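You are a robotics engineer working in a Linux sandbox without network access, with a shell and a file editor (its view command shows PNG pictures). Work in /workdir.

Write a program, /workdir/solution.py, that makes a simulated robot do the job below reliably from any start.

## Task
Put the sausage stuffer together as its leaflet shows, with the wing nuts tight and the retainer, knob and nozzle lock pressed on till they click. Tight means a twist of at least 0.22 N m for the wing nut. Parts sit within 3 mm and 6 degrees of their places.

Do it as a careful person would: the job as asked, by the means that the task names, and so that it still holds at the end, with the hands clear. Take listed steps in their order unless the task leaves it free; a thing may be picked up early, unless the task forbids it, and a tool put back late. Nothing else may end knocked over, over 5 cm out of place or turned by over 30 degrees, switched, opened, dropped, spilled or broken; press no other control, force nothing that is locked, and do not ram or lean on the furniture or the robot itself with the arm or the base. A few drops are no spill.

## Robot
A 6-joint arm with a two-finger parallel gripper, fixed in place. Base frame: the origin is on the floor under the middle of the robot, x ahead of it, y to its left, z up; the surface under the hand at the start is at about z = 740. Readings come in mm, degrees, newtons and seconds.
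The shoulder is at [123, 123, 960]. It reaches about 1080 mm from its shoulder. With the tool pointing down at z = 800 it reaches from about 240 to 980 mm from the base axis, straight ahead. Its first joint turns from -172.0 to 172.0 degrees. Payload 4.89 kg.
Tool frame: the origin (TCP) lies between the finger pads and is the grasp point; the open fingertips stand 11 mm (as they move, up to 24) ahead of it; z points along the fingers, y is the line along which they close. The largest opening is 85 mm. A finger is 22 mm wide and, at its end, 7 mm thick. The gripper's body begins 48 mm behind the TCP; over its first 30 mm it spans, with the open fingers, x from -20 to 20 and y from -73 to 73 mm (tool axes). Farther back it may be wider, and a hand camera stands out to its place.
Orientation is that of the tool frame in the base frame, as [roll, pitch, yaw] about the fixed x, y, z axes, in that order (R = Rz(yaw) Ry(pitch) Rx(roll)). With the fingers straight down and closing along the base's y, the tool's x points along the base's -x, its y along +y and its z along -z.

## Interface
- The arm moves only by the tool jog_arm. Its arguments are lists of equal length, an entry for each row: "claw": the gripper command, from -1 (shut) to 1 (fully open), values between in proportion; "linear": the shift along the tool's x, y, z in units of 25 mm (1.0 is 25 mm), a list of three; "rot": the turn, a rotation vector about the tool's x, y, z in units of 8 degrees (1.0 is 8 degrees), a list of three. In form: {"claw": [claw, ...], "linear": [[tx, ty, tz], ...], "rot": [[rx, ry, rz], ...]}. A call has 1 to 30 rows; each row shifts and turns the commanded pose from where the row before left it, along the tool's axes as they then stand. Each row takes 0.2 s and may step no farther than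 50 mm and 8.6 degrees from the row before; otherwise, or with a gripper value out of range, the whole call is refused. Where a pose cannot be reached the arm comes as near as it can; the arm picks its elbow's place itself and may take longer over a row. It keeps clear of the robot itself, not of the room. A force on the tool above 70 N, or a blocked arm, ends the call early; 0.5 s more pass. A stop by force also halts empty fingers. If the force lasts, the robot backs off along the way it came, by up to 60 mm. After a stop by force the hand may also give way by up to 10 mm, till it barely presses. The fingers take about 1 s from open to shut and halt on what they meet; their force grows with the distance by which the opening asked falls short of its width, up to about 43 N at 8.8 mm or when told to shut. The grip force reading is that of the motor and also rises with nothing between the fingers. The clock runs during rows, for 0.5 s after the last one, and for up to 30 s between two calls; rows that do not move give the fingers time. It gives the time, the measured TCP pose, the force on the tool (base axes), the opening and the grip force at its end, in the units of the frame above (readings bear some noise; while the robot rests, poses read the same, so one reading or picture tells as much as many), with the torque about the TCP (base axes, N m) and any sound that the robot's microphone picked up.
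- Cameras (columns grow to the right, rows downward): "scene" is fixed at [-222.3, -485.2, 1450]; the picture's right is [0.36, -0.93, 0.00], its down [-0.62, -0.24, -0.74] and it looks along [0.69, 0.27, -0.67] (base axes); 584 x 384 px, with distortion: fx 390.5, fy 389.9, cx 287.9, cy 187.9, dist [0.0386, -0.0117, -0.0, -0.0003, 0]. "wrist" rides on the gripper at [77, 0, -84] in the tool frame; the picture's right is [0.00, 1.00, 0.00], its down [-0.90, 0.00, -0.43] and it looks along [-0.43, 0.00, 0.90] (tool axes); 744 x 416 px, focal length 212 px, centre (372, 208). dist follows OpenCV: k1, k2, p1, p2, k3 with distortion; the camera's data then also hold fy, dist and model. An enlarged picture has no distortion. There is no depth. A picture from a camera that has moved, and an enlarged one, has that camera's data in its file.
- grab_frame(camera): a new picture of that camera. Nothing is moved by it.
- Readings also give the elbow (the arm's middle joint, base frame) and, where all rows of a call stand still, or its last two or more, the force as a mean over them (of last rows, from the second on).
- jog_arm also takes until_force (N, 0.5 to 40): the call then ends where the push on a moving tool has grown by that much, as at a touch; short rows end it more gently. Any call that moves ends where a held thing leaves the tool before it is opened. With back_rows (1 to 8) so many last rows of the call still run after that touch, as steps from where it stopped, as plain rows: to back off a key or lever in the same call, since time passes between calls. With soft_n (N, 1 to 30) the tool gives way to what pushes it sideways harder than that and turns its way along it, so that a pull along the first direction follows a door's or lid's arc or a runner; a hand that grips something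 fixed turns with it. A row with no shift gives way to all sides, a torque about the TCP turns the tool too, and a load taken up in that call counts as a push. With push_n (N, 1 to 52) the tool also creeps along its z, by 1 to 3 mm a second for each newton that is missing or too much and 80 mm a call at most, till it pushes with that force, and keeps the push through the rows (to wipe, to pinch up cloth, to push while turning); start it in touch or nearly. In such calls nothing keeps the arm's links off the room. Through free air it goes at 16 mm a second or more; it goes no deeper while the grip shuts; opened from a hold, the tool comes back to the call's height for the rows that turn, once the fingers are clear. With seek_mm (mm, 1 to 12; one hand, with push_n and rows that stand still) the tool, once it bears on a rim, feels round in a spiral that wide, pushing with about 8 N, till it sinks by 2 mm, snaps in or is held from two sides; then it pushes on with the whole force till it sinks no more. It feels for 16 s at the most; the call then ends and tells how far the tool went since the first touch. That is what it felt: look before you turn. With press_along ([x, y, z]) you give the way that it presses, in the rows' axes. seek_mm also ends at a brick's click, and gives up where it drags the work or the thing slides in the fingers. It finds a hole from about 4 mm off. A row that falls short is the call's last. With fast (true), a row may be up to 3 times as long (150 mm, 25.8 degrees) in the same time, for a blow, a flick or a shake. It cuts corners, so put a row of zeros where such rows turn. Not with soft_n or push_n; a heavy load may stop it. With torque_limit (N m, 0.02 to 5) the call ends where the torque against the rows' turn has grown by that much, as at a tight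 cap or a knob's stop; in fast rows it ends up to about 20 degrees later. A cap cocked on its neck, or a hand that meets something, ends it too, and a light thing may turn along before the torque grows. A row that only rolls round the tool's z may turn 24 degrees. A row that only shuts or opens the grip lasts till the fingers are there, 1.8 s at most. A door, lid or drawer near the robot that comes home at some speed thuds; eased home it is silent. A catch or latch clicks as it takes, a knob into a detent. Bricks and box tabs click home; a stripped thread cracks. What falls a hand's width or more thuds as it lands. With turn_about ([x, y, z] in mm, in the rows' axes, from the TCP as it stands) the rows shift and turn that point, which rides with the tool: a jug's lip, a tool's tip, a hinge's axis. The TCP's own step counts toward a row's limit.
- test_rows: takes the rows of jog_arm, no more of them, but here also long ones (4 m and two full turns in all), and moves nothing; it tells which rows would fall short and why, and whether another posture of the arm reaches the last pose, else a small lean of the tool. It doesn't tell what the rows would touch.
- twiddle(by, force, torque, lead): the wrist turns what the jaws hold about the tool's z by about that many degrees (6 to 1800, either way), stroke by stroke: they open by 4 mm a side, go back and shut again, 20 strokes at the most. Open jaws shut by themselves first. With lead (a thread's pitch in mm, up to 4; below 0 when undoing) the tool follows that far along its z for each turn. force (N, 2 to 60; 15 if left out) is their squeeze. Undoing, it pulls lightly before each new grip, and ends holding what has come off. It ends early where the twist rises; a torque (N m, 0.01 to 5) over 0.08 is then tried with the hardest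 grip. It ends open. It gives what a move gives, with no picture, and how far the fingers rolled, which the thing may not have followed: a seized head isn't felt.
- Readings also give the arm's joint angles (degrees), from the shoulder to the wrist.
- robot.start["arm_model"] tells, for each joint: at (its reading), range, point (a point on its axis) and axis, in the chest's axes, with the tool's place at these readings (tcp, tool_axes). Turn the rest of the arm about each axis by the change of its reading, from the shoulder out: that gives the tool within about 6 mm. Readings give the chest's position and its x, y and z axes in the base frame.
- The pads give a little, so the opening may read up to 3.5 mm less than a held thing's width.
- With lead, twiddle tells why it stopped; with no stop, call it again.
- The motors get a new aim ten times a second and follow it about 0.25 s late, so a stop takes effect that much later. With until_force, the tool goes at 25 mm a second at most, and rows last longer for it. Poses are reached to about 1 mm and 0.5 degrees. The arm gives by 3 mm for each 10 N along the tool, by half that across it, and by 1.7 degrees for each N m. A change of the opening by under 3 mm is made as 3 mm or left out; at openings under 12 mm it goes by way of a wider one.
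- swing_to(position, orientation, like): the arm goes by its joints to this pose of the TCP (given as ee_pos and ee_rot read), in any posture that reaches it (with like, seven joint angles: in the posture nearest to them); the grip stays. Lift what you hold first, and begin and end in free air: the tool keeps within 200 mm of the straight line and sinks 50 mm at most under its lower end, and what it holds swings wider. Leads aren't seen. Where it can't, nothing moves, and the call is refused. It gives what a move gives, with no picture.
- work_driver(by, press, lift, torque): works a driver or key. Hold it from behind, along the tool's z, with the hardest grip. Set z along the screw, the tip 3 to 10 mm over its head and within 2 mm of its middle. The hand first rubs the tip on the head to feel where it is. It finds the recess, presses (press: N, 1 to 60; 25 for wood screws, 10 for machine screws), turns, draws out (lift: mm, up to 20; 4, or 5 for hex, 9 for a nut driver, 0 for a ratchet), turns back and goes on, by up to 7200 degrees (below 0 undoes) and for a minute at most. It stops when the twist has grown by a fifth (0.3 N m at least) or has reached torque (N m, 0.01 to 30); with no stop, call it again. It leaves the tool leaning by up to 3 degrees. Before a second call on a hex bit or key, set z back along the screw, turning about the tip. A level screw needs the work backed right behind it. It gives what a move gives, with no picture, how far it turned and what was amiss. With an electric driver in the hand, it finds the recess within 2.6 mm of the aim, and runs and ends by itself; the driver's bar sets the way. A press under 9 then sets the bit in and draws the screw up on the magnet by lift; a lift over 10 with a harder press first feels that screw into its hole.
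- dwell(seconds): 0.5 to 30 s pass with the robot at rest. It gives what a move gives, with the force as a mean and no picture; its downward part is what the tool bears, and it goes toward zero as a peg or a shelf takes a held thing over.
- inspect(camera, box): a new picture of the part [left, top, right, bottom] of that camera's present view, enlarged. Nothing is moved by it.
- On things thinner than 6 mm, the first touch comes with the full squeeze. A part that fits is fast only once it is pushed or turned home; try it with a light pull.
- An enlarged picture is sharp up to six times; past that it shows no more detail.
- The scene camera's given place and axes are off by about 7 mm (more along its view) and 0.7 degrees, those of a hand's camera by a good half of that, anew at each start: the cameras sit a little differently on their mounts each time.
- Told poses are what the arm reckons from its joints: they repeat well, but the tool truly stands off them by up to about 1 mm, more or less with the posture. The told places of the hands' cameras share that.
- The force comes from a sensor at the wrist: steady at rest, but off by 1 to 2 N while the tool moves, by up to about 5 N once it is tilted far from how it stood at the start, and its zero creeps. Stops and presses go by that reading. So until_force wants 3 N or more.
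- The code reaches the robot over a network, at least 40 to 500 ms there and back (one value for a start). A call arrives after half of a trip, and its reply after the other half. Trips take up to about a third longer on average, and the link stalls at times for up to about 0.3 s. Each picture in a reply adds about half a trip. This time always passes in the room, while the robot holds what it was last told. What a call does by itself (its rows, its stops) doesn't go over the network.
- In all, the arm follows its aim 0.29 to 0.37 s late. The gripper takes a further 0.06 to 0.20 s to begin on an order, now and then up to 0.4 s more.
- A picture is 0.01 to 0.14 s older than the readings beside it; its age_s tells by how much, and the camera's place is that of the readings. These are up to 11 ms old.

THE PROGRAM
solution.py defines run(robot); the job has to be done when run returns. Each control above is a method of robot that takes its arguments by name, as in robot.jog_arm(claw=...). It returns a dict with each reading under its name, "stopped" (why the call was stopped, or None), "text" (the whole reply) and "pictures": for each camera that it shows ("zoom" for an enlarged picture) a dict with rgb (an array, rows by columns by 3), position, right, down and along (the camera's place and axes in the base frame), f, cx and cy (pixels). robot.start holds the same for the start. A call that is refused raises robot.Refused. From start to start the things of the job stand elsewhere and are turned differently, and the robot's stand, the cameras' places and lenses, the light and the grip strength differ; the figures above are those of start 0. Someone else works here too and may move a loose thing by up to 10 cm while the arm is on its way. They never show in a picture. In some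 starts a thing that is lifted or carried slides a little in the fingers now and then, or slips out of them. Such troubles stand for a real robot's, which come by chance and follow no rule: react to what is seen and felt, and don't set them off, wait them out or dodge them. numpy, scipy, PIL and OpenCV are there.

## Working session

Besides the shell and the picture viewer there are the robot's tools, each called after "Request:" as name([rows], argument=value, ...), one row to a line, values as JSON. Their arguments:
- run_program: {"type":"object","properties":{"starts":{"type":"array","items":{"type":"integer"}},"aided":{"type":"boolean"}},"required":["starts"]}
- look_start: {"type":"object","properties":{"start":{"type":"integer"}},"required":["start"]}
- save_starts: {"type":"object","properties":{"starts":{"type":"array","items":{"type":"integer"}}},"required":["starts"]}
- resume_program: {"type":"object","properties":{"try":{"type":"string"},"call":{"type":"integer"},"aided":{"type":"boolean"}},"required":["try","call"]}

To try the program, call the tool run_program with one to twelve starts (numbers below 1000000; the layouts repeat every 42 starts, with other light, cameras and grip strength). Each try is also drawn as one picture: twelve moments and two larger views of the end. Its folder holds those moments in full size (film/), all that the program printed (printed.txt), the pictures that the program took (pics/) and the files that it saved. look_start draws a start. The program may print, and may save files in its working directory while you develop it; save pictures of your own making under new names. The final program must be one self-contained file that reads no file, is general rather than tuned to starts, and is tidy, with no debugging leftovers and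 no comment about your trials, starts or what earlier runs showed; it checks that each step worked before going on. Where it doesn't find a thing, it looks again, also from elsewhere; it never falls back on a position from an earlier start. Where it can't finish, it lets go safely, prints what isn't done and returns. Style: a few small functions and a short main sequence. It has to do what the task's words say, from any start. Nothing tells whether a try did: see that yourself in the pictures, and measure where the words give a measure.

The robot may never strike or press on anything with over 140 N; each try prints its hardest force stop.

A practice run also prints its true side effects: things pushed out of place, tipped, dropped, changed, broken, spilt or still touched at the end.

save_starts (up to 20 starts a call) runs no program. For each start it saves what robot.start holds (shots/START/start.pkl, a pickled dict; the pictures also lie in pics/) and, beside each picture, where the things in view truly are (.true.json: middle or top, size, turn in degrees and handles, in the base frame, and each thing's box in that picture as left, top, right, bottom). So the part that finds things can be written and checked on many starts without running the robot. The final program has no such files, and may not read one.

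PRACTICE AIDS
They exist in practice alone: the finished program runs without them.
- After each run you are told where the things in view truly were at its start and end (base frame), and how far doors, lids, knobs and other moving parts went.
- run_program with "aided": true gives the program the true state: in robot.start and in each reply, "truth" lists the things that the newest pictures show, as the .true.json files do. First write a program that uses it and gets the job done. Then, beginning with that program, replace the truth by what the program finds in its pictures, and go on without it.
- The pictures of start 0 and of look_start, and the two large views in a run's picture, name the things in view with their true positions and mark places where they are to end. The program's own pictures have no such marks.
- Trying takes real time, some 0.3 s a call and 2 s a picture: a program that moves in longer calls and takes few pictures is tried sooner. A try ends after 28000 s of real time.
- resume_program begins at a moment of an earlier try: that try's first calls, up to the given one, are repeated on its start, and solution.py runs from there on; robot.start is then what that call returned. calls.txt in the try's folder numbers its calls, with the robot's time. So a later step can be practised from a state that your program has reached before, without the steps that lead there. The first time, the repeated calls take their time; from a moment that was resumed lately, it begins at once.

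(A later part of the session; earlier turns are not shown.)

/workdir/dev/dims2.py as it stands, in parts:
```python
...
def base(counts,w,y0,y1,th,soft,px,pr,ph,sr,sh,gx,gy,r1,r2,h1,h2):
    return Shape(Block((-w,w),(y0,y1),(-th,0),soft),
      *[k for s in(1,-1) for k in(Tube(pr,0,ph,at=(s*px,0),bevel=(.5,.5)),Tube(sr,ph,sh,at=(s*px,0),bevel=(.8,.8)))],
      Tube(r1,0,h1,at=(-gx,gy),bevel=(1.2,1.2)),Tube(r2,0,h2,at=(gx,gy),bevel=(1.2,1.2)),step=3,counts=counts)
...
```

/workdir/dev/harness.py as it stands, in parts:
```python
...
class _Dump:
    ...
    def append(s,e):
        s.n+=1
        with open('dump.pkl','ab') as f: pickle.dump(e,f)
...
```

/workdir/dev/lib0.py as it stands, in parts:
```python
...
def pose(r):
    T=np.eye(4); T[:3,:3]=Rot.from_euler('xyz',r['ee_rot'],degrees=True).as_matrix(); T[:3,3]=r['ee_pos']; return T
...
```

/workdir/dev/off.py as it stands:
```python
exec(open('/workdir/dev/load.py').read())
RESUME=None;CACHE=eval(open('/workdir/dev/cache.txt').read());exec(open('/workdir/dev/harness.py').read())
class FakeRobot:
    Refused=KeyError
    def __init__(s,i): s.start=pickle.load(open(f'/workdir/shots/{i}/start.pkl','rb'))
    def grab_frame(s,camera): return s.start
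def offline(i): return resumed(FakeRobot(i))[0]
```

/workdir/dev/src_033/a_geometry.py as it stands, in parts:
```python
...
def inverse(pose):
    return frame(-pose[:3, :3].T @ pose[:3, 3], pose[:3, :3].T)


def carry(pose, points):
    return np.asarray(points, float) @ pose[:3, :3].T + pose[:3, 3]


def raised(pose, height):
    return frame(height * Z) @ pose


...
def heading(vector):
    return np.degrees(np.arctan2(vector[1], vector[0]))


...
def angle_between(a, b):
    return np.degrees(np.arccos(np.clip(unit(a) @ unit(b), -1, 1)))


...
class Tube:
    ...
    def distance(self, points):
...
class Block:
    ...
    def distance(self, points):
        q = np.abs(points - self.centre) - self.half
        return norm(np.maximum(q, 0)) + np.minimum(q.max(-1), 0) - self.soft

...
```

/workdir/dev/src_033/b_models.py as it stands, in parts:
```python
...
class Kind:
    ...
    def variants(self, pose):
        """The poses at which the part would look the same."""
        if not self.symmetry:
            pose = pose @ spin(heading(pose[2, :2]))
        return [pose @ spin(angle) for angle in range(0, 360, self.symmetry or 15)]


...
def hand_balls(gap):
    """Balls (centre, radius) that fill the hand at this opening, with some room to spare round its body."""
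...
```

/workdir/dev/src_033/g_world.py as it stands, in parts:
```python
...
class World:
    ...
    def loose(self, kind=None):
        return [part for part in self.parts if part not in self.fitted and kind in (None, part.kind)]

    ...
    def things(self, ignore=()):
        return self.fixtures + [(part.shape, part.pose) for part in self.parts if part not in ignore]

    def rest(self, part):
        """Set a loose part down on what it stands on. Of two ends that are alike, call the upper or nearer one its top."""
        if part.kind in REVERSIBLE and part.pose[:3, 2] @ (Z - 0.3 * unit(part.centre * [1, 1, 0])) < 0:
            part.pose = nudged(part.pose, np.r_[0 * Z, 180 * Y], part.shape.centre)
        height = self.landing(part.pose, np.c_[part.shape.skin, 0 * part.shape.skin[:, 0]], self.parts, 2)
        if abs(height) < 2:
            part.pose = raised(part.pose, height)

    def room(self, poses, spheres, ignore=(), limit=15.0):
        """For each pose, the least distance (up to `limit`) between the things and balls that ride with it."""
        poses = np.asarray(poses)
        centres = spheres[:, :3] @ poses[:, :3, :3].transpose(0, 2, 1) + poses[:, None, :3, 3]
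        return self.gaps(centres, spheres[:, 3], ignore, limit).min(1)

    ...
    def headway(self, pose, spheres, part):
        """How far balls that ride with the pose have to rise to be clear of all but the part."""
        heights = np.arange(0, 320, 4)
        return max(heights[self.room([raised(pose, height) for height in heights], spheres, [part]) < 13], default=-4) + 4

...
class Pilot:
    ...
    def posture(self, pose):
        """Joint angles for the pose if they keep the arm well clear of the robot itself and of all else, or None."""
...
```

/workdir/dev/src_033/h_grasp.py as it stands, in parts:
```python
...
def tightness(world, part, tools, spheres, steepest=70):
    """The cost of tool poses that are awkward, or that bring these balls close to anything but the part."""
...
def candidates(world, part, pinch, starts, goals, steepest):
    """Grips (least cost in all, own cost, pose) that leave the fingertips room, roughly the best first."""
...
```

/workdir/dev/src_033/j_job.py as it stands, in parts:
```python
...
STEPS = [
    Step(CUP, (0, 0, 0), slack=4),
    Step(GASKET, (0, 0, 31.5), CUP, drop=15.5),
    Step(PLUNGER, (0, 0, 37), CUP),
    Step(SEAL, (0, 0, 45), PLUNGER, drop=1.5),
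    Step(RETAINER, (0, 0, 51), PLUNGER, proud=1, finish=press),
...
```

```bash
cd /workdir/dev; for s in 24 29; do echo "--- $s"; cut -c1-190 ../runs/033_start$s/printed.txt | sed -n '/== 3 piston/,$p' | grep -v "^ *$" | head -38; done; echo; for s in 25 26 27 28; do echo "--- $s"; grep -h "Trying\|Looking\|MOVED\|shove\|ALL DONE" ../runs/033_start$s/printed.txt | cut -c1-150; done
```

```text
--- 24
== 3 piston seal 590.6 cpu 110
  #30 locate piston seal 0.92 moved [0.2 0.1 1. ] tilt 0.0 at [-290.  -164.8    3.2] TRUE-est [-0.2  0.1 -0.1] tilt 0/0
  plan False 4.8 w 46 tilt 0 origin in tool [ 0.   -0.   22.61]
  #31 confirm piston seal 0.86 moved [-0.2  0.3  0.6] tilt 1.0 at [-290.  -165.2    2.7] TRUE-est [ 0.  -0.2  0.4] tilt 0/1
  at pick -5.5 [-0.3   0.11  0.67] [0.2, -0.5, 1.7] 35.3 4.6
  #32 watch [0.92 0.87] [-0.7  0.1 -0.3 -1.5 -1.3 -0. ] gap 35.3 4.7 TRUE-est [0.  0.2 1. ] tilt 0/0
     slid 0.9 [-0.5  0.  -0.6] -1.3
  #33 watch [0.92 0.86] [-0.1  0.  -0.1  0.5 -0.6  0. ] gap 35.3 3.8 TRUE-est [-0.1  0.2  1.4] tilt 0/0
     slid 0.2 [-0.1  0.  -0.1] -0.6
  #34 watch [0.92 0.87] [-0.4  0.   0.5 -0.8 -0.5 -0. ] gap 35.3 3.8 TRUE-est [-0.1  0.3  0.7] tilt 0/0
     slid 0.1 [-0.2  0.   0.3] -0.4
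  lower 0.6 at [-239.7  -84.8   -5.2] off [-0.04 -0.16] [0.4, -0.5, 3.5] False 35.3 None
  #35 locate piston seal 0.91 moved [-0.2  0.3  0.7] tilt 0.0 at [-239.9  -85.2   -5.1] TRUE-est [-0.1 -0.1  0.2] tilt 0/0
  result False [ 222.5  -121.59  -50.21] 0.0
  #36 locate piston seal 0.91 moved [0.1 0.1 0.8] tilt 0.0 at [-240.   -85.2   -5. ] TRUE-est [-0.2 -0.3  0.1] tilt 0/0
  plan False 5.6 w 46 tilt 0 origin in tool [ 0.    0.   22.61]
  #37 confirm piston seal 0.89 moved [-0.2  0.2  0.2] tilt 1.5 at [-240.   -85.6   -5.6] TRUE-est [ 0.1 -0.5  0.7] tilt 0/1
  at pick -3.0 [-0.27  0.14  1.22] [-0.9, -0.3, 8.5] 35.3 4.5
  #38 watch [0.92 0.87] [-1.   0.2  1.  -4.1 -2.5 -0. ] gap 35.3 4.7 TRUE-est [-0.1 -0.2  0.9] tilt 0/0
     slid 0.5 [-0.5  0.   0.4] -2.4
  #39 watch [0.96 0.91] [-0.4 -0.   0.4  3.1 -0.2  0.2] gap 35.3 4.3 TRUE-est [ 0.  -0.4  0.3] tilt 0/0
     slid 0.1 [-0.2  0.   0.3] -0.4
  #40 watch [0.88 0.84] [ 1.2 -0.1 -1.7  4.2  1.7  0.1] gap 34.6 3.8 TRUE-est [ 0.1 -0.4  0.7] tilt 0/0
     slid 0.3 [ 0.7  0.  -1. ] 1.5
  lower -0.1 at [-239.6  -85.4   -5.9] off [-0.53  0.21] [0.6, -0.3, 0.1] True 35.3 None
  #41 locate piston seal 0.90 moved [-0.2  0.   0.9] tilt 0.0 at [-239.7  -85.    -4.8] TRUE-est [-0.1  0.1 -0. ] tilt 0/0
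  result False [ 222.25 -121.61  -49.98] 0.0
  #42 locate piston seal 0.91 moved [0. 0. 1.] tilt 0.0 at [-239.7  -85.    -4.9] TRUE-est [-0.2  0.1 -0. ] tilt 0/0
  plan False 5.5 w 46 tilt 0 origin in tool [ 0.    0.   22.61]
  #43 confirm piston seal 0.87 moved [-0.6  0.1  0.4] tilt 1.2 at [-239.3  -85.6   -5.3] TRUE-est [ 0.5 -0.   0.4] tilt 0/1
  at pick -3.0 [-0.25  0.58  1.27] [-1.3, 0.7, 7.2] 34.0 4.2
  #44 watch [0.89 0.84] [-0.7  0.1  0.1 -1.  -1.5 -0. ] gap 34.0 4.3 TRUE-est [-0.2 -0.5  0.9] tilt 0/0
     slid 0.7 [-0.4  0.  -0.3] -1.5
  #45 watch [0.88 0.84] [-0.3  0.   0.4  0.3 -0.2  0. ] gap 34.3 4.9 TRUE-est [0.  0.4 0.5] tilt 0/0
     slid 0.0 [-0.2  0.   0.3] -0.2
  #46 watch [0.88 0.83] [-0.3  0.   0.4  0.8 -0.1  0. ] gap 34.3 4.4 TRUE-est [-0.2  0.2  0.4] tilt 0/0
     slid 0.0 [-0.2  0.   0.3] -0.2
  lower 0.1 at [-239.5  -85.    -5.7] off [-0.37 -0.08] [0.2, -0.1, 2.4] False 34.3 None
--- 29
== 3 piston seal 548.9 cpu 82
  #30 locate piston seal 0.91 moved [ 0.5 -0.8  0.4] tilt 0.0 at [-303.  -170.4    2.3] TRUE-est [-0.   0.1  0.5] tilt 0/0
  plan False 4.8 w 46 tilt 0 origin in tool [-0.    0.   22.61]
  #31 confirm piston seal 0.86 moved [-0.1  0.3 -0.1] tilt 1.4 at [-303.2 -170.8    1.7] TRUE-est [ 0.1 -0.2  1.1] tilt 0/1
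  at pick -5.5 [0.27 0.14 1.5 ] [-0.8, 0.0, 3.2] 34.0 4.6
  #32 watch [0.88 0.83] [ 0.1  0.2 -0.6 -0.4 -0.9 -0. ] gap 34.0 5.1 TRUE-est [-0.2 -0.1  1. ] tilt 1/0
     slid 0.4 [ 0.   0.  -0.5] -0.9
  #33 watch [0.9  0.86] [-0.1  0.   0.1  0.5  0.1  0. ] gap 34.0 4.9 TRUE-est [-0.7 -0.   0.7] tilt 1/0
     slid 0.0 [-0.   0.   0.1] 0.1
  #34 watch [0.91 0.86] [-0.1 -0.1  0.1  1.5 -0.2  0. ] gap 34.0 4.3 TRUE-est [-0.7  0.3  1.2] tilt 1/0
     slid 0.1 [-0.1  0.   0. ] -0.2
  lower 0.2 at [-202.4  -91.4   -5.9] off [ 0.13 -0.52] [0.3, 0.7, 1.6] False 34.0 None
  #35 locate piston seal 0.89 moved [ 0.5 -0.6  0.6] tilt 0.0 at [-202.6  -91.1   -5.5] TRUE-est [-1.   0.2  0.4] tilt 0/0
  result False [ -79.61 -207.51  -50.3 ] 0.0
  #36 locate piston seal 0.91 moved [-0.4 -0.2  0.4] tilt 0.0 at [-202.2  -91.3   -5.7] TRUE-est [-0.6  0.4  0.6] tilt 0/0
  plan False 5.5 w 46 tilt 0 origin in tool [ 0.    0.   22.61]
  #37 confirm piston seal 0.90 moved [-0.3  0.2 -0.1] tilt 1.4 at [-202.1  -91.7   -6.2] TRUE-est [-0.3  0.2  1.1] tilt 0/1
  at pick -3.0 [0.03 0.08 1.17] [-1.4, 2.1, 8.8] 35.5 2.7
  #38 watch [0.89 0.84] [-0.4  0.2  0.4 -2.1 -1.7 -0. ] gap 35.5 3.2 TRUE-est [-0.6  0.3  1. ] tilt 0/0
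     slid 0.3 [-0.3  0.   0.2] -1.6
  #39 watch [0.97 0.91] [-0.7 -0.1  0.9  2.  -0.6  0.1] gap 35.9 3.4 TRUE-est [-0.3  0.4  1.6] tilt 0/0
     slid 0.2 [-0.4  0.   0.5] -0.7
  #40 watch [0.96 0.91] [-0.7 -0.1  0.8  2.8 -0.5  0.1] gap 35.9 3.9 TRUE-est [-0.6  0.   1.2] tilt 0/0
     slid 0.1 [-0.4  0.   0.5] -0.6
  lower 0.1 at [-202.8  -92.    -6. ] off [0.04 0.16] [-1.1, 0.1, 3.2] False 35.9 None
  #41 locate piston seal 0.90 moved [0.1 0.4 0.5] tilt 0.0 at [-203.   -92.1   -5.6] TRUE-est [-0.6  0.2  0.5] tilt 0/0
  result False [ -79.22 -208.55  -50.42] 0.0
  #42 locate piston seal 0.92 moved [-0.2 -0.2  0.9] tilt 0.0 at [-202.8  -92.1   -5.2] TRUE-est [-0.4  0.4  0.1] tilt 0/0
  plan False 5.5 w 46 tilt 0 origin in tool [ 0.    0.   22.61]
  #43 confirm piston seal 0.89 moved [-0.   0.6 -0. ] tilt 1.4 at [-203.2  -92.6   -6.1] TRUE-est [-0.4 -0.2  1. ] tilt 0/1
  at pick -3.0 [-0.    0.26  1.38] [-1.0, 2.1, 9.9] 35.1 0.0
  #44 watch [0.89 0.85] [-1.   0.1 -0.8 -0.3 -0.8  0. ] gap 36.9 3.4 TRUE-est [-0.9  0.6  1.4] tilt 0/0
     slid 1.3 [-0.7  0.  -1.1] -0.8
  #45 watch [0.97 0.91] [-0.3  0.   0.5 -0.4 -0.4 -0. ] gap 36.9 2.8 TRUE-est [-0.7  0.5  1.6] tilt 0/0
     slid 0.1 [-0.2  0.   0.3] -0.4
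  #46 watch [0.94 0.9 ] [-0.3  0.   0.4 -0.8 -0.3 -0. ] gap 36.9 3.2 TRUE-est [-0.5  0.5  1.5] tilt 0/0
     slid 0.1 [-0.2  0.   0.3] -0.3
  lower -0.2 at [-202.6  -91.8   -6.3] off [-0.03 -0.15] [-0.6, 0.3, 0.8] False 36.9 None

--- 25
Trying again: the barrel does not go in.
Trying again: the cross head has been moved.
ALL DONE 2851.1 cpu 150
--- 26
Trying again: the gasket slipped out of the fingers.
Trying again: the retainer disc slipped out of the fingers.
Trying again: the guide bush slipped out of the fingers.
ALL DONE 2622.5 cpu 151
--- 27
Trying again: the fingers did not get hold of the wing nut.
Trying again: the steel nozzle slipped out of the fingers.
ALL DONE 2711.7 cpu 163
--- 28
Trying again: the thin nozzle does not go in.
ALL DONE 2785.2 cpu 144
```

```bash
cd /workdir/dev; cut -c1-190 ../runs/033_start26/printed.txt | sed -n '/== 7 guide/,/== 8/p;/== 12 palm/,/== 13/p' | grep -v "slid"
```

```text
== 7 guide bush 940.5 cpu 93
  #62 confirm palm knob 0.88 moved [ 0.1  0.5 -0.1] tilt 0.0 at [238.3  -0.8  -5.4] TRUE-est [ 0.2 -0.7 -0.8] tilt 0/0
  #63 confirm wide nozzle 0.85 moved [ 0.3 -0.   0.4] tilt 0.6 at [374.5  -3.7  -4.6] TRUE-est [-0.6 -0.3 -1.6] tilt 0/1
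  #64 locate guide bush 0.94 moved [ 0.4 -0.1  0.5] tilt 0.0 at [415.5  91.   -5.1] TRUE-est [-0.1  0.4 -1.2] tilt 0/0
  plan True 2.6 w 30 tilt 0 origin in tool [ 0.    0.   35.94]
  #65 confirm guide bush 0.89 moved [-0.3  0.1  0. ] tilt 0.1 at [415.6  90.8  -5.5] TRUE-est [ 0.2  0.3 -0.8] tilt 0/0
  at pick -5.5 [-0.7  -0.15  0.24] [0.5, -0.9, 0.0] 29.6 36.1
  #66 watch [0.92 0.87] [ 0.1  0.1 -0.2  0.1  0.   0. ] gap 29.6 36.3 TRUE-est [-0.  -0.3 -0.7] tilt 0/0
Trying again: the guide bush slipped out of the fingers.
  survey 325 -65 ['guide bush'] 985.4
  survey 0 -45 ['guide bush'] 1015.7
  survey -325 -65 ['guide bush'] 1048.5
  survey 380 70 ['guide bush'] 1083.9
  found 0 guide bush 0.8 [474. 126. -14.] 1
  #67 confirm wide nozzle 0.90 moved [ 0.1  0.1 -0.8] tilt 0.1 at [374.5  -3.5  -5.8] TRUE-est [-0.3 -0.5 -0.4] tilt 0/0
  #68 locate guide bush 0.73 moved [ 0.   0.4 -0.3] tilt 0.0 at [473.4 126.1 -24.9] TRUE-est [ 0.2 -0.9  8.6] tilt 180/0
  plan True 2.7 w 30 tilt 0 origin in tool [ 0.   0.  36.6]
  #69 confirm guide bush 0.70 moved [ 0.1  0.1 -0.4] tilt 0.1 at [473.3 126.1 -25.3] TRUE-est [ 0.1 -1.   9. ] tilt 180/0
  at pick -4.7 [0.08 0.02 0.28] [0.4, -0.6, 0.2] 28.9 35.4
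  #70 watch [0.75 0.61] [-0.1  0.1 -0.   0.1 -0.5  0. ] gap 28.9 35.0 TRUE-est [ 0.3 -0.9  9.6] tilt 180/0
  #71 watch [0.74 0.7 ] [-0.3  0.   0.6 -0.2  0.2 -0. ] gap 28.9 34.9 TRUE-est [ 0.3 -0.2  8.6] tilt 180/0
  #72 watch [0.76 0.7 ] [-0.3  0.   0.6 -0.1  0.2 -0. ] gap 28.9 34.8 TRUE-est [ 0.8 -0.6  9.4] tilt 180/0
  lower 0.6 at [ -0.8  -0.1 159.6] off [-0.17  0.24] [0.3, -0.1, 0.2] True 28.9 None
  #73 locate guide bush 0.80 moved [ 0.1 -0.1  0.2] tilt 0.0 at [ -0.7   0.3 159.2] TRUE-est [ 1.  -0.7  9.7] tilt 180/0
  result True [0.03 0.1  0.23] 0.0
== 8 washer 1189.0 cpu 111
== 12 palm knob 2126.8 cpu 133
  #130 confirm palm knob 0.86 moved [-0.  -0.1  0.2] tilt 0.1 at [238.8  -0.5  -5.6] TRUE-est [ 0.3 -0.1 -0.6] tilt 0/0
  #131 confirm wide nozzle 0.86 moved [-0.1 -0.2 -0.2] tilt 0.2 at [375.   -3.3  -5.2] TRUE-est [-0.2 -0.2 -1. ] tilt 0/0
  #132 confirm thin nozzle 0.87 moved [ 0.3 -0.1 -0.9] tilt 0.2 at [214.5  78.9  -5.9] TRUE-est [ 0.2 -0.  -0.3] tilt 0/0
  #133 locate palm knob 0.92 moved [-0.6  0.   0.8] tilt 0.0 at [239.2  -1.   -5. ] TRUE-est [ 0.9 -0.2 -1.1] tilt 0/0
  plan True 1.2 w 42 tilt 0 origin in tool [ 0.    0.   29.22]
  #134 confirm palm knob 0.88 moved [0.2 0.2 0.6] tilt 0.1 at [238.9  -1.   -5.2] TRUE-est [ 0.7 -0.4 -1. ] tilt 0/0
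  at pick -5.5 [-0.32  0.06  0.54] [0.8, -0.4, 0.6] 41.2 34.0
  #135 watch [0.86 0.81] [-0.2  0.1 -0.7  0.1  0.1 -0. ] gap 41.2 34.3 TRUE-est [ 1.  -0.4 -0.3] tilt 0/0
  #136 watch [0.87 0.82] [-0. -0.  0. -0. -0.  0.] gap 41.2 34.2 TRUE-est [ 1.1 -0.5  0.2] tilt 0/0
  #137 watch [0.58 0.8 ] [ 0.  -0.   4.   0.1 -0.1 -0. ] gap 40.8 33.8 TRUE-est [ 0.4 -0.4 -3.6] tilt 0/0
  #138 watch [0.86 0.81] [-0.2 -0.   0.2  0.1 -0.  -0. ] gap 40.8 34.1 TRUE-est [ 0.7 -0.5  0.2] tilt 0/0
  lower -0.2 at [ -1.2   0.5 201.8] off [0.45 0.24] [0.7, -0.3, 0.5] False 40.8 None
  #139 locate palm knob 0.91 moved [-0.6  0.1 -0.1] tilt 0.0 at [ -0.3  -0.2 201.9] TRUE-est [0.6 0.2 0.1] tilt 0/0
  press tilt 0 cam -30
  press [-0.5  0.8  1.9] [0.9, -0.3, 0.4] 19.6 None
  press [-0.5  0.9 -0.3] [1.0, -0.2, 0.3] 19.6 None
  press [-0.5  0.8 -0.5] [0.8, -0.2, 4.2] 19.6 None
  press [-0.4  0.6 -0.5] [0.6, 0.1, 6.2] 19.6 None
  press [-0.1  0.2 -0.9] [0.7, 0.3, 9.5] 19.6 None
  press [ 0.1 -0.1 -1. ] [0.4, 0.7, 13.5] 19.6 None
  press [ 0.1  0.2 -1.2] [0.2, 0.2, 17.2] 19.6 None
  press [ 0.2 -0.1 -1.9] [-0.3, 0.2, 19.2] 20.0 snap
  result True [0. 0. 0.] 0.0
== 13 steel nozzle 2221.2 cpu 136
```

```bash
cd /workdir/dev; export OMP_NUM_THREADS=1; cat > t42.py <<'EOF'
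exec(open('/workdir/dev/off.py').read())
def load(run,k):
    global RESUME
    RESUME=pickle.load(open(f'/workdir/runs/{run}/state{k}.pkl','rb'))
    st=int(run.split('start')[1]);job=offline(st if st<20 else 0);step=STEPS[k];return job,step,job.world.loose(step.kind)[0]
def who(w,part,T,sph,lim=1):
    c=carry(T,sph[:,:3]);out=[]
    for k,(s,p) in enumerate(w.things([part])):
        d=s.distance(carry(inverse(p),c))-sph[:,3]
        if d.min()<lim: out.append((['base','leaflet','table'][k] if k<3 else k,float(round(d.min(),1)),sph[d.argmin()].round().tolist()))
    return out
if __name__=='__main__' and len(sys.argv)<2:
  for run in ('033_start24','033_start29','033_start22'):
    job,step,part=load(run,3);w=job.world;w.rest(part)
    goals=np.array(job.goals(step));starts=np.array(part.kind.variants(part.pose))
    print(run,[(p.kind.name,(inverse(w.base)@p.pose)[:3,3].round(1),round(angle_between(p.pose[:3,2],Z),1)) for p in w.fitted],(inverse(w.base)@goals[0])[:3,3])
    C=list(candidates(w,part,part.kind.pinches[0],starts,goals,70));print(len(C))
    rise=max(40,w.headway(goals[0],part.shape.dots,part)+10);sph=np.vstack([hand_balls(56),hand_balls(46)])
    n=0
    for least,cost,grip in C:
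        tools=goals@grip;t=tightness(w,part,tools,sph)
        for i in np.flatnonzero(t<np.inf):
            T=tools[i];n+=1
            if n<12: print(round(least,1),round(angle_between(T[:3,2],-Z)),round(heading(w.base[:3,:3].T@T[:3,2])),[job.pilot.posture(raised(T,h)) is not None for h in (0,rise+10)],[(h,who(w,part,raised(T,h),hand_balls(56))) for h in range(10,250,10) if who(w,part,raised(T,h),hand_balls(56))][:2])
    print(n,rise)
EOF
python3 t42.py | cut -c1-250
```

```text
033_start24 [('outlet cup', array([-0.2, -1.1,  0.3]), np.float64(0.0)), ('gasket', array([-0.5, -1.1, 31. ]), np.float64(0.0)), ('plunger', array([-0.4, -1.6, 37.2]), np.float64(0.0))] [-0.42 -1.64 46.5 ]
20
0 194
033_start29 [('outlet cup', array([-0.3,  0.4,  0.3]), np.float64(0.0)), ('gasket', array([-0.6,  0.6, 30.9]), np.float64(0.0)), ('plunger', array([-0.1,  0.5, 37.1]), np.float64(0.0))] [-0.1   0.45 46.5 ]
20
9.4 36 90 [True, True] [(10, [('base', 0.3, [-11.0, -54.0, -31.0, 10.0])]), (20, [('base', 0.3, [-11.0, -54.0, -31.0, 10.0])])]
9.4 36 -90 [False, False] [(10, [('base', 0.9, [-11.0, -54.0, -31.0, 10.0])]), (20, [('base', 0.9, [-11.0, -54.0, -31.0, 10.0])])]
2 194
033_start22 [('outlet cup', array([-0.5,  0.3, -0.1]), np.float64(0.0)), ('gasket', array([-0.5, -0.4, 31.2]), np.float64(0.0)), ('plunger', array([-1.1, -0.1, 37. ]), np.float64(0.0))] [-1.14 -0.09 46.5 ]
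34
8.7 36 90 [True, True] [(10, [('base', 0.8, [-11.0, 54.0, -31.0, 10.0])]), (20, [('base', 0.8, [-11.0, 54.0, -31.0, 10.0])])]
9.1 42 90 [True, True] []
9.1 42 -90 [False, False] []
9.4 48 -90 [False, False] []
9.4 48 90 [False, False] []
9.4 48 90 [True, True] []
9.9 54 90 [True, True] []
9.9 54 90 [False, False] []
10.5 60 75 [True, True] []
10.5 60 90 [True, True] []
10.5 60 105 [True, True] []
20 194
```

```bash
cd /workdir/dev; export OMP_NUM_THREADS=1; for r in ../runs/033_start2{0,1,2,3,5,6,7,8} ../runs/030_start{2,4,9,10,17,6,7,12,15,18}; do sed -n '/== 3 piston/,/== 4/p' $r/printed.txt | grep "plan\|lower\|result" | cut -c1-110 | tr '\n' '|' | sed 's/origin in tool//; s/  */ /g'; echo; done; cat > t43.py <<'EOF'
import sys;sys.argv.append('-')
exec(open('/workdir/dev/t42.py').read())
from collections import Counter
job,step,part=load('033_start24',3);w=job.world;w.rest(part)
goals=np.array(job.goals(step));starts=np.array(part.kind.variants(part.pose))
C=list(candidates(w,part,part.kind.pinches[0],starts,goals,70));sph=np.vstack([hand_balls(56),hand_balls(46)])
for least,cost,grip in C:
    tools=goals@grip;r=w.room(tools,sph,[part]);i=r.argmax();T=tools[i]
    print(round(least,1),round(angle_between(T[:3,2],-Z)),grip[:3,3].round(1),round(heading(w.base[:3,:3].T@T[:3,2])),who(w,part,T,sph))
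EOF
python3 t43.py
```

```text
 plan True 9.8 w 46 tilt 48 [11.46 0. 22.62]| lower -0.3 at [ 0.4 0.7 46.2] off [-0.29 -0.7 ] [-0.7, -2.2, -0.5] False 45.2 None| result True [-0.1 -0.54 -0.53] 0.0|
 plan True 9.5 w 46 tilt 48 [11.46 0. 22.62]| lower -1.3 at [-0.3 -0.4 45.2] off [-0.12 -0.18] [-0.4, 2.7, 0.0] False 45.5 None| result True [-0.25 -0.36 -1.55] 0.0|
 plan True 9.5 w 46 tilt 48 [11.46 -0. 22.62]| lower 1.0 at [-0.8 -0.3 47.5] off [-0.38 -0.04] [0.7, -0.6, 0.3] True 45.2 None| result True [ 0.19 -0.67 -0.38] 0.0|
 plan True 9.1 w 46 tilt 48 [11.46 0. 22.62]| lower -0.4 at [ 0.1 -0.2 46.1] off [-0.59 0.15] [0.7, 0.0, 2.9] False 45.2 None| result True [-0.1 -0.9 -0.54] 0.0|
 plan True 9.2 w 46 tilt 48 [11.46 -0. 22.62]| lower 1.4 at [ 1.5 -0.7 47.9] off [-0.38 0.04] [-0.6, 0.2, -0.2] True 45.9 None| result True [ 0.14 0.14 -0.54] 0.0|
 plan True 9.0 w 46 tilt 48 [11.46 0. 22.62]| lower -0.8 at [ 0.3 0.3 45.7] off [-0.27 -0.39] [0.6, 0.7, 1.2] False 45.2 None| result True [-0.12 0.17 -0.89] 0.0|
 plan True 8.9 w 46 tilt 48 [11.46 0. 22.62]| lower -0.3 at [-0.5 -1.4 46.2] off [0.06 0.28] [1.5, -0.8, 3.6] False 46.1 None| result True [ 0.37 -0.42 -0.48] 0.0|
 plan True 9.8 w 46 tilt 48 [11.46 0. 22.62]| lower 0.4 at [-0.5 -0.9 46.9] off [0.01 0.62] [-0.3, 0.2, 2.3] False 45.1 None| result True [-0.56 0.11 -0.65] 0.0|
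 plan True 9.3 w 46 tilt 48 [11.46 0. 22.62]| lower -0.4 at [ 0.2 -0.5 46.1] off [-0.12 0.05] [0.2, -1.6, 3.0] False 45.2 None| result True [-0.09 -0.59 -0.6 ] 0.0|
 plan True 8.5 w 46 tilt 48 [10.72 -0. 21.95]| lower 0.5 at [-1.1 0.2 47. ] off [ 0.06 -0.09] [-1.4, -1.5, 3.9] False 46.1 None| result True [-0.31 -0.56 -1.22] 0.0|
 plan True 9.6 w 46 tilt 48 [11.46 0. 22.62]| lower 0.1 at [-0.1 -0.2 46.6] off [0.02 0.1 ] [0.3, -3.5, 3.2] False 45.4 None| result True [ 0.35 0.33 -0.66] 0.0|
 plan True 10.3 w 46 tilt 48 [11.46 0. 22.62]| lower 1.3 at [ 1.1 0.8 47.8] off [-0.19 -0.32] [0.8, -0.3, 1.6] True 45.6 None| result True [0.71 0.1 0.11] 0.0|
 plan True 9.0 w 46 tilt 48 [11.46 0. 22.62]| lower 0.8 at [-0.6 -0.1 47.3] off [-0.51 0.84] [2.9, -0.6, 0.1] True 45.5 None| result True [-0.97 -0.6 1.7 ] 5.2|
 plan True 9.7 w 46 tilt 48 [11.46 -0. 22.62]| lower 1.8 at [-0.5 -1.2 48.3] off [-0.03 0.79] [0.7, 0.9, 2.9] True 45.2 None| result True [-0.72 -0.47 1.96] 5.6|
 plan True 9.0 w 46 tilt 48 [11.46 0. 22.62]| lower -0.5 at [-0.4 0.6 46. ] off [-0.23 -0.33] [0.0, -0.9, -0.9] False 45.6 None| result True [ 0.22 -0.26 -1.28] 0.0|
 plan True 9.7 w 46 tilt 48 [11.46 -0. 22.62]| lower 0.4 at [ 0.3 -0.1 46.9] off [0.58 0.23] [-0.3, -0.4, 1.9] False 45.6 None| result True [ 0.06 0. -1.05] 0.0|
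 plan True 9.3 w 46 tilt 48 [11.46 0. 22.62]| lower 0.3 at [ 0.2 -0. 46.8] off [0.19 0.19] [0.3, 1.1, 2.7] False 46.0 None| result True [-0.57 -0.33 -0.4 ] 0.0|
 plan True 9.0 w 46 tilt 48 [11.46 0. 22.62]| plan True 10.8 w 46 tilt 66 origin in tool [12.48 -0. 21.05]| lower 0.1 at [ 0.6 -0.5 46.6] off [0.18 0. ] [-2.7, -0.5, 1.7] True 45.5 None| result False [ 2.46 -1.38 -1.74] 4.6| result True [ 0.02 0.27 -0.84] 0.0|
6.6 0 [-0.   0.  23.6] 147 [(11, -48.0, [0.0, 0.0, -125.0, 42.0]), (12, 0.2, [8.0, 26.0, 18.0, 4.0])]
6.9 0 [-7.   0.  23.6] 147 [(11, -41.0, [0.0, 0.0, -125.0, 42.0]), (12, 0.2, [-10.0, -28.0, 20.0, 2.0])]
6.9 0 [ 7.   0.  23.6] 147 [(11, -41.0, [0.0, 0.0, -125.0, 42.0]), (12, 0.2, [10.0, 28.0, 20.0, 2.0])]
7.3 0 [-0.   0.  24.6] 147 [(11, -48.0, [0.0, 0.0, -125.0, 42.0])]
7.6 0 [-7.   0.  24.6] 147 [(11, -41.0, [0.0, 0.0, -125.0, 42.0])]
7.6 0 [ 7.   0.  24.6] 147 [(11, -41.0, [0.0, 0.0, -125.0, 42.0])]
7.8 6 [ 5.   0.  25.2] 48 [(11, -40.0, [0.0, 0.0, -125.0, 42.0]), (12, 0.9, [10.0, -28.0, 20.0, 2.0])]
7.8 6 [-5.   0.  25.2] 48 [(11, -40.0, [0.0, 0.0, -125.0, 42.0]), (12, 0.9, [-10.0, 28.0, 20.0, 2.0])]
8.0 12 [-3.   0.  25.7] 48 [(11, -25.0, [0.0, 0.0, -125.0, 42.0]), (12, 0.7, [-10.0, 28.0, 20.0, 2.0])]
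8.0 12 [ 3.   0.  25.7] 48 [(11, -25.0, [0.0, 0.0, -125.0, 42.0]), (12, 0.7, [10.0, -28.0, 20.0, 2.0])]
8.1 6 [-1.9  0.  24.5] 48 [(11, -33.0, [0.0, 0.0, -125.0, 42.0]), (12, 0.2, [10.0, -24.0, 20.0, 2.0])]
8.1 6 [ 1.9  0.  24.5] 48 [(11, -33.0, [0.0, 0.0, -125.0, 42.0]), (12, 0.2, [-10.0, 24.0, 20.0, 2.0])]
8.3 18 [ 0.9  0.  25.9] -132 [('base', -0.8, [0.0, 20.0, -80.0, 26.0]), (11, -10.9, [-45.0, -7.0, -118.0, 15.0]), (12, 0.5, [10.0, 28.0, 20.0, 2.0])]
8.3 18 [-0.9  0.  25.9] 48 [('base', -2.3, [-11.0, -59.0, -78.0, 10.0]), (11, -10.3, [0.0, 0.0, -125.0, 42.0]), (12, 0.5, [-10.0, 28.0, 20.0, 2.0])]
8.6 24 [ 1.2  0.  25.8] 48 [('base', -6.6, [-11.0, -55.0, -62.0, 10.0]), (11, -17.9, [52.0, 0.0, -119.0, 14.0]), (12, 0.3, [-10.0, 28.0, 20.0, 2.0])]
8.6 24 [-1.2  0.  25.8] -132 [('base', -5.6, [0.0, 20.0, -80.0, 26.0]), (11, -13.6, [-45.0, 7.0, -92.0, 15.0]), (12, 0.3, [10.0, 28.0, 20.0, 2.0])]
9.0 30 [ 3.2  0.  25.6] -132 [('base', -7.3, [0.0, -20.0, -80.0, 26.0]), (11, -8.3, [82.0, 8.0, -104.0, 20.0]), (12, 0.1, [-10.0, -28.0, 20.0, 2.0])]
9.0 30 [-3.2  0.  25.6] 78 [('base', -8.5, [-11.0, 54.0, -31.0, 10.0]), (11, -8.6, [-45.0, -7.0, -92.0, 15.0]), (12, 0.1, [10.0, -28.0, 20.0, 2.0])]
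9.5 36 [ 5.3  0.  25.2] 48 [('base', -10.7, [-11.0, -52.0, -45.0, 10.0]), (11, -18.0, [82.0, 8.0, -104.0, 20.0]), (12, 0.0, [-10.0, 28.0, 20.0, 2.0])]
9.5 36 [-5.3  0.  25.2] 93 [('base', -0.2, [-11.0, -54.0, -31.0, 10.0]), (12, 0.0, [10.0, -28.0, 20.0, 2.0])]
```

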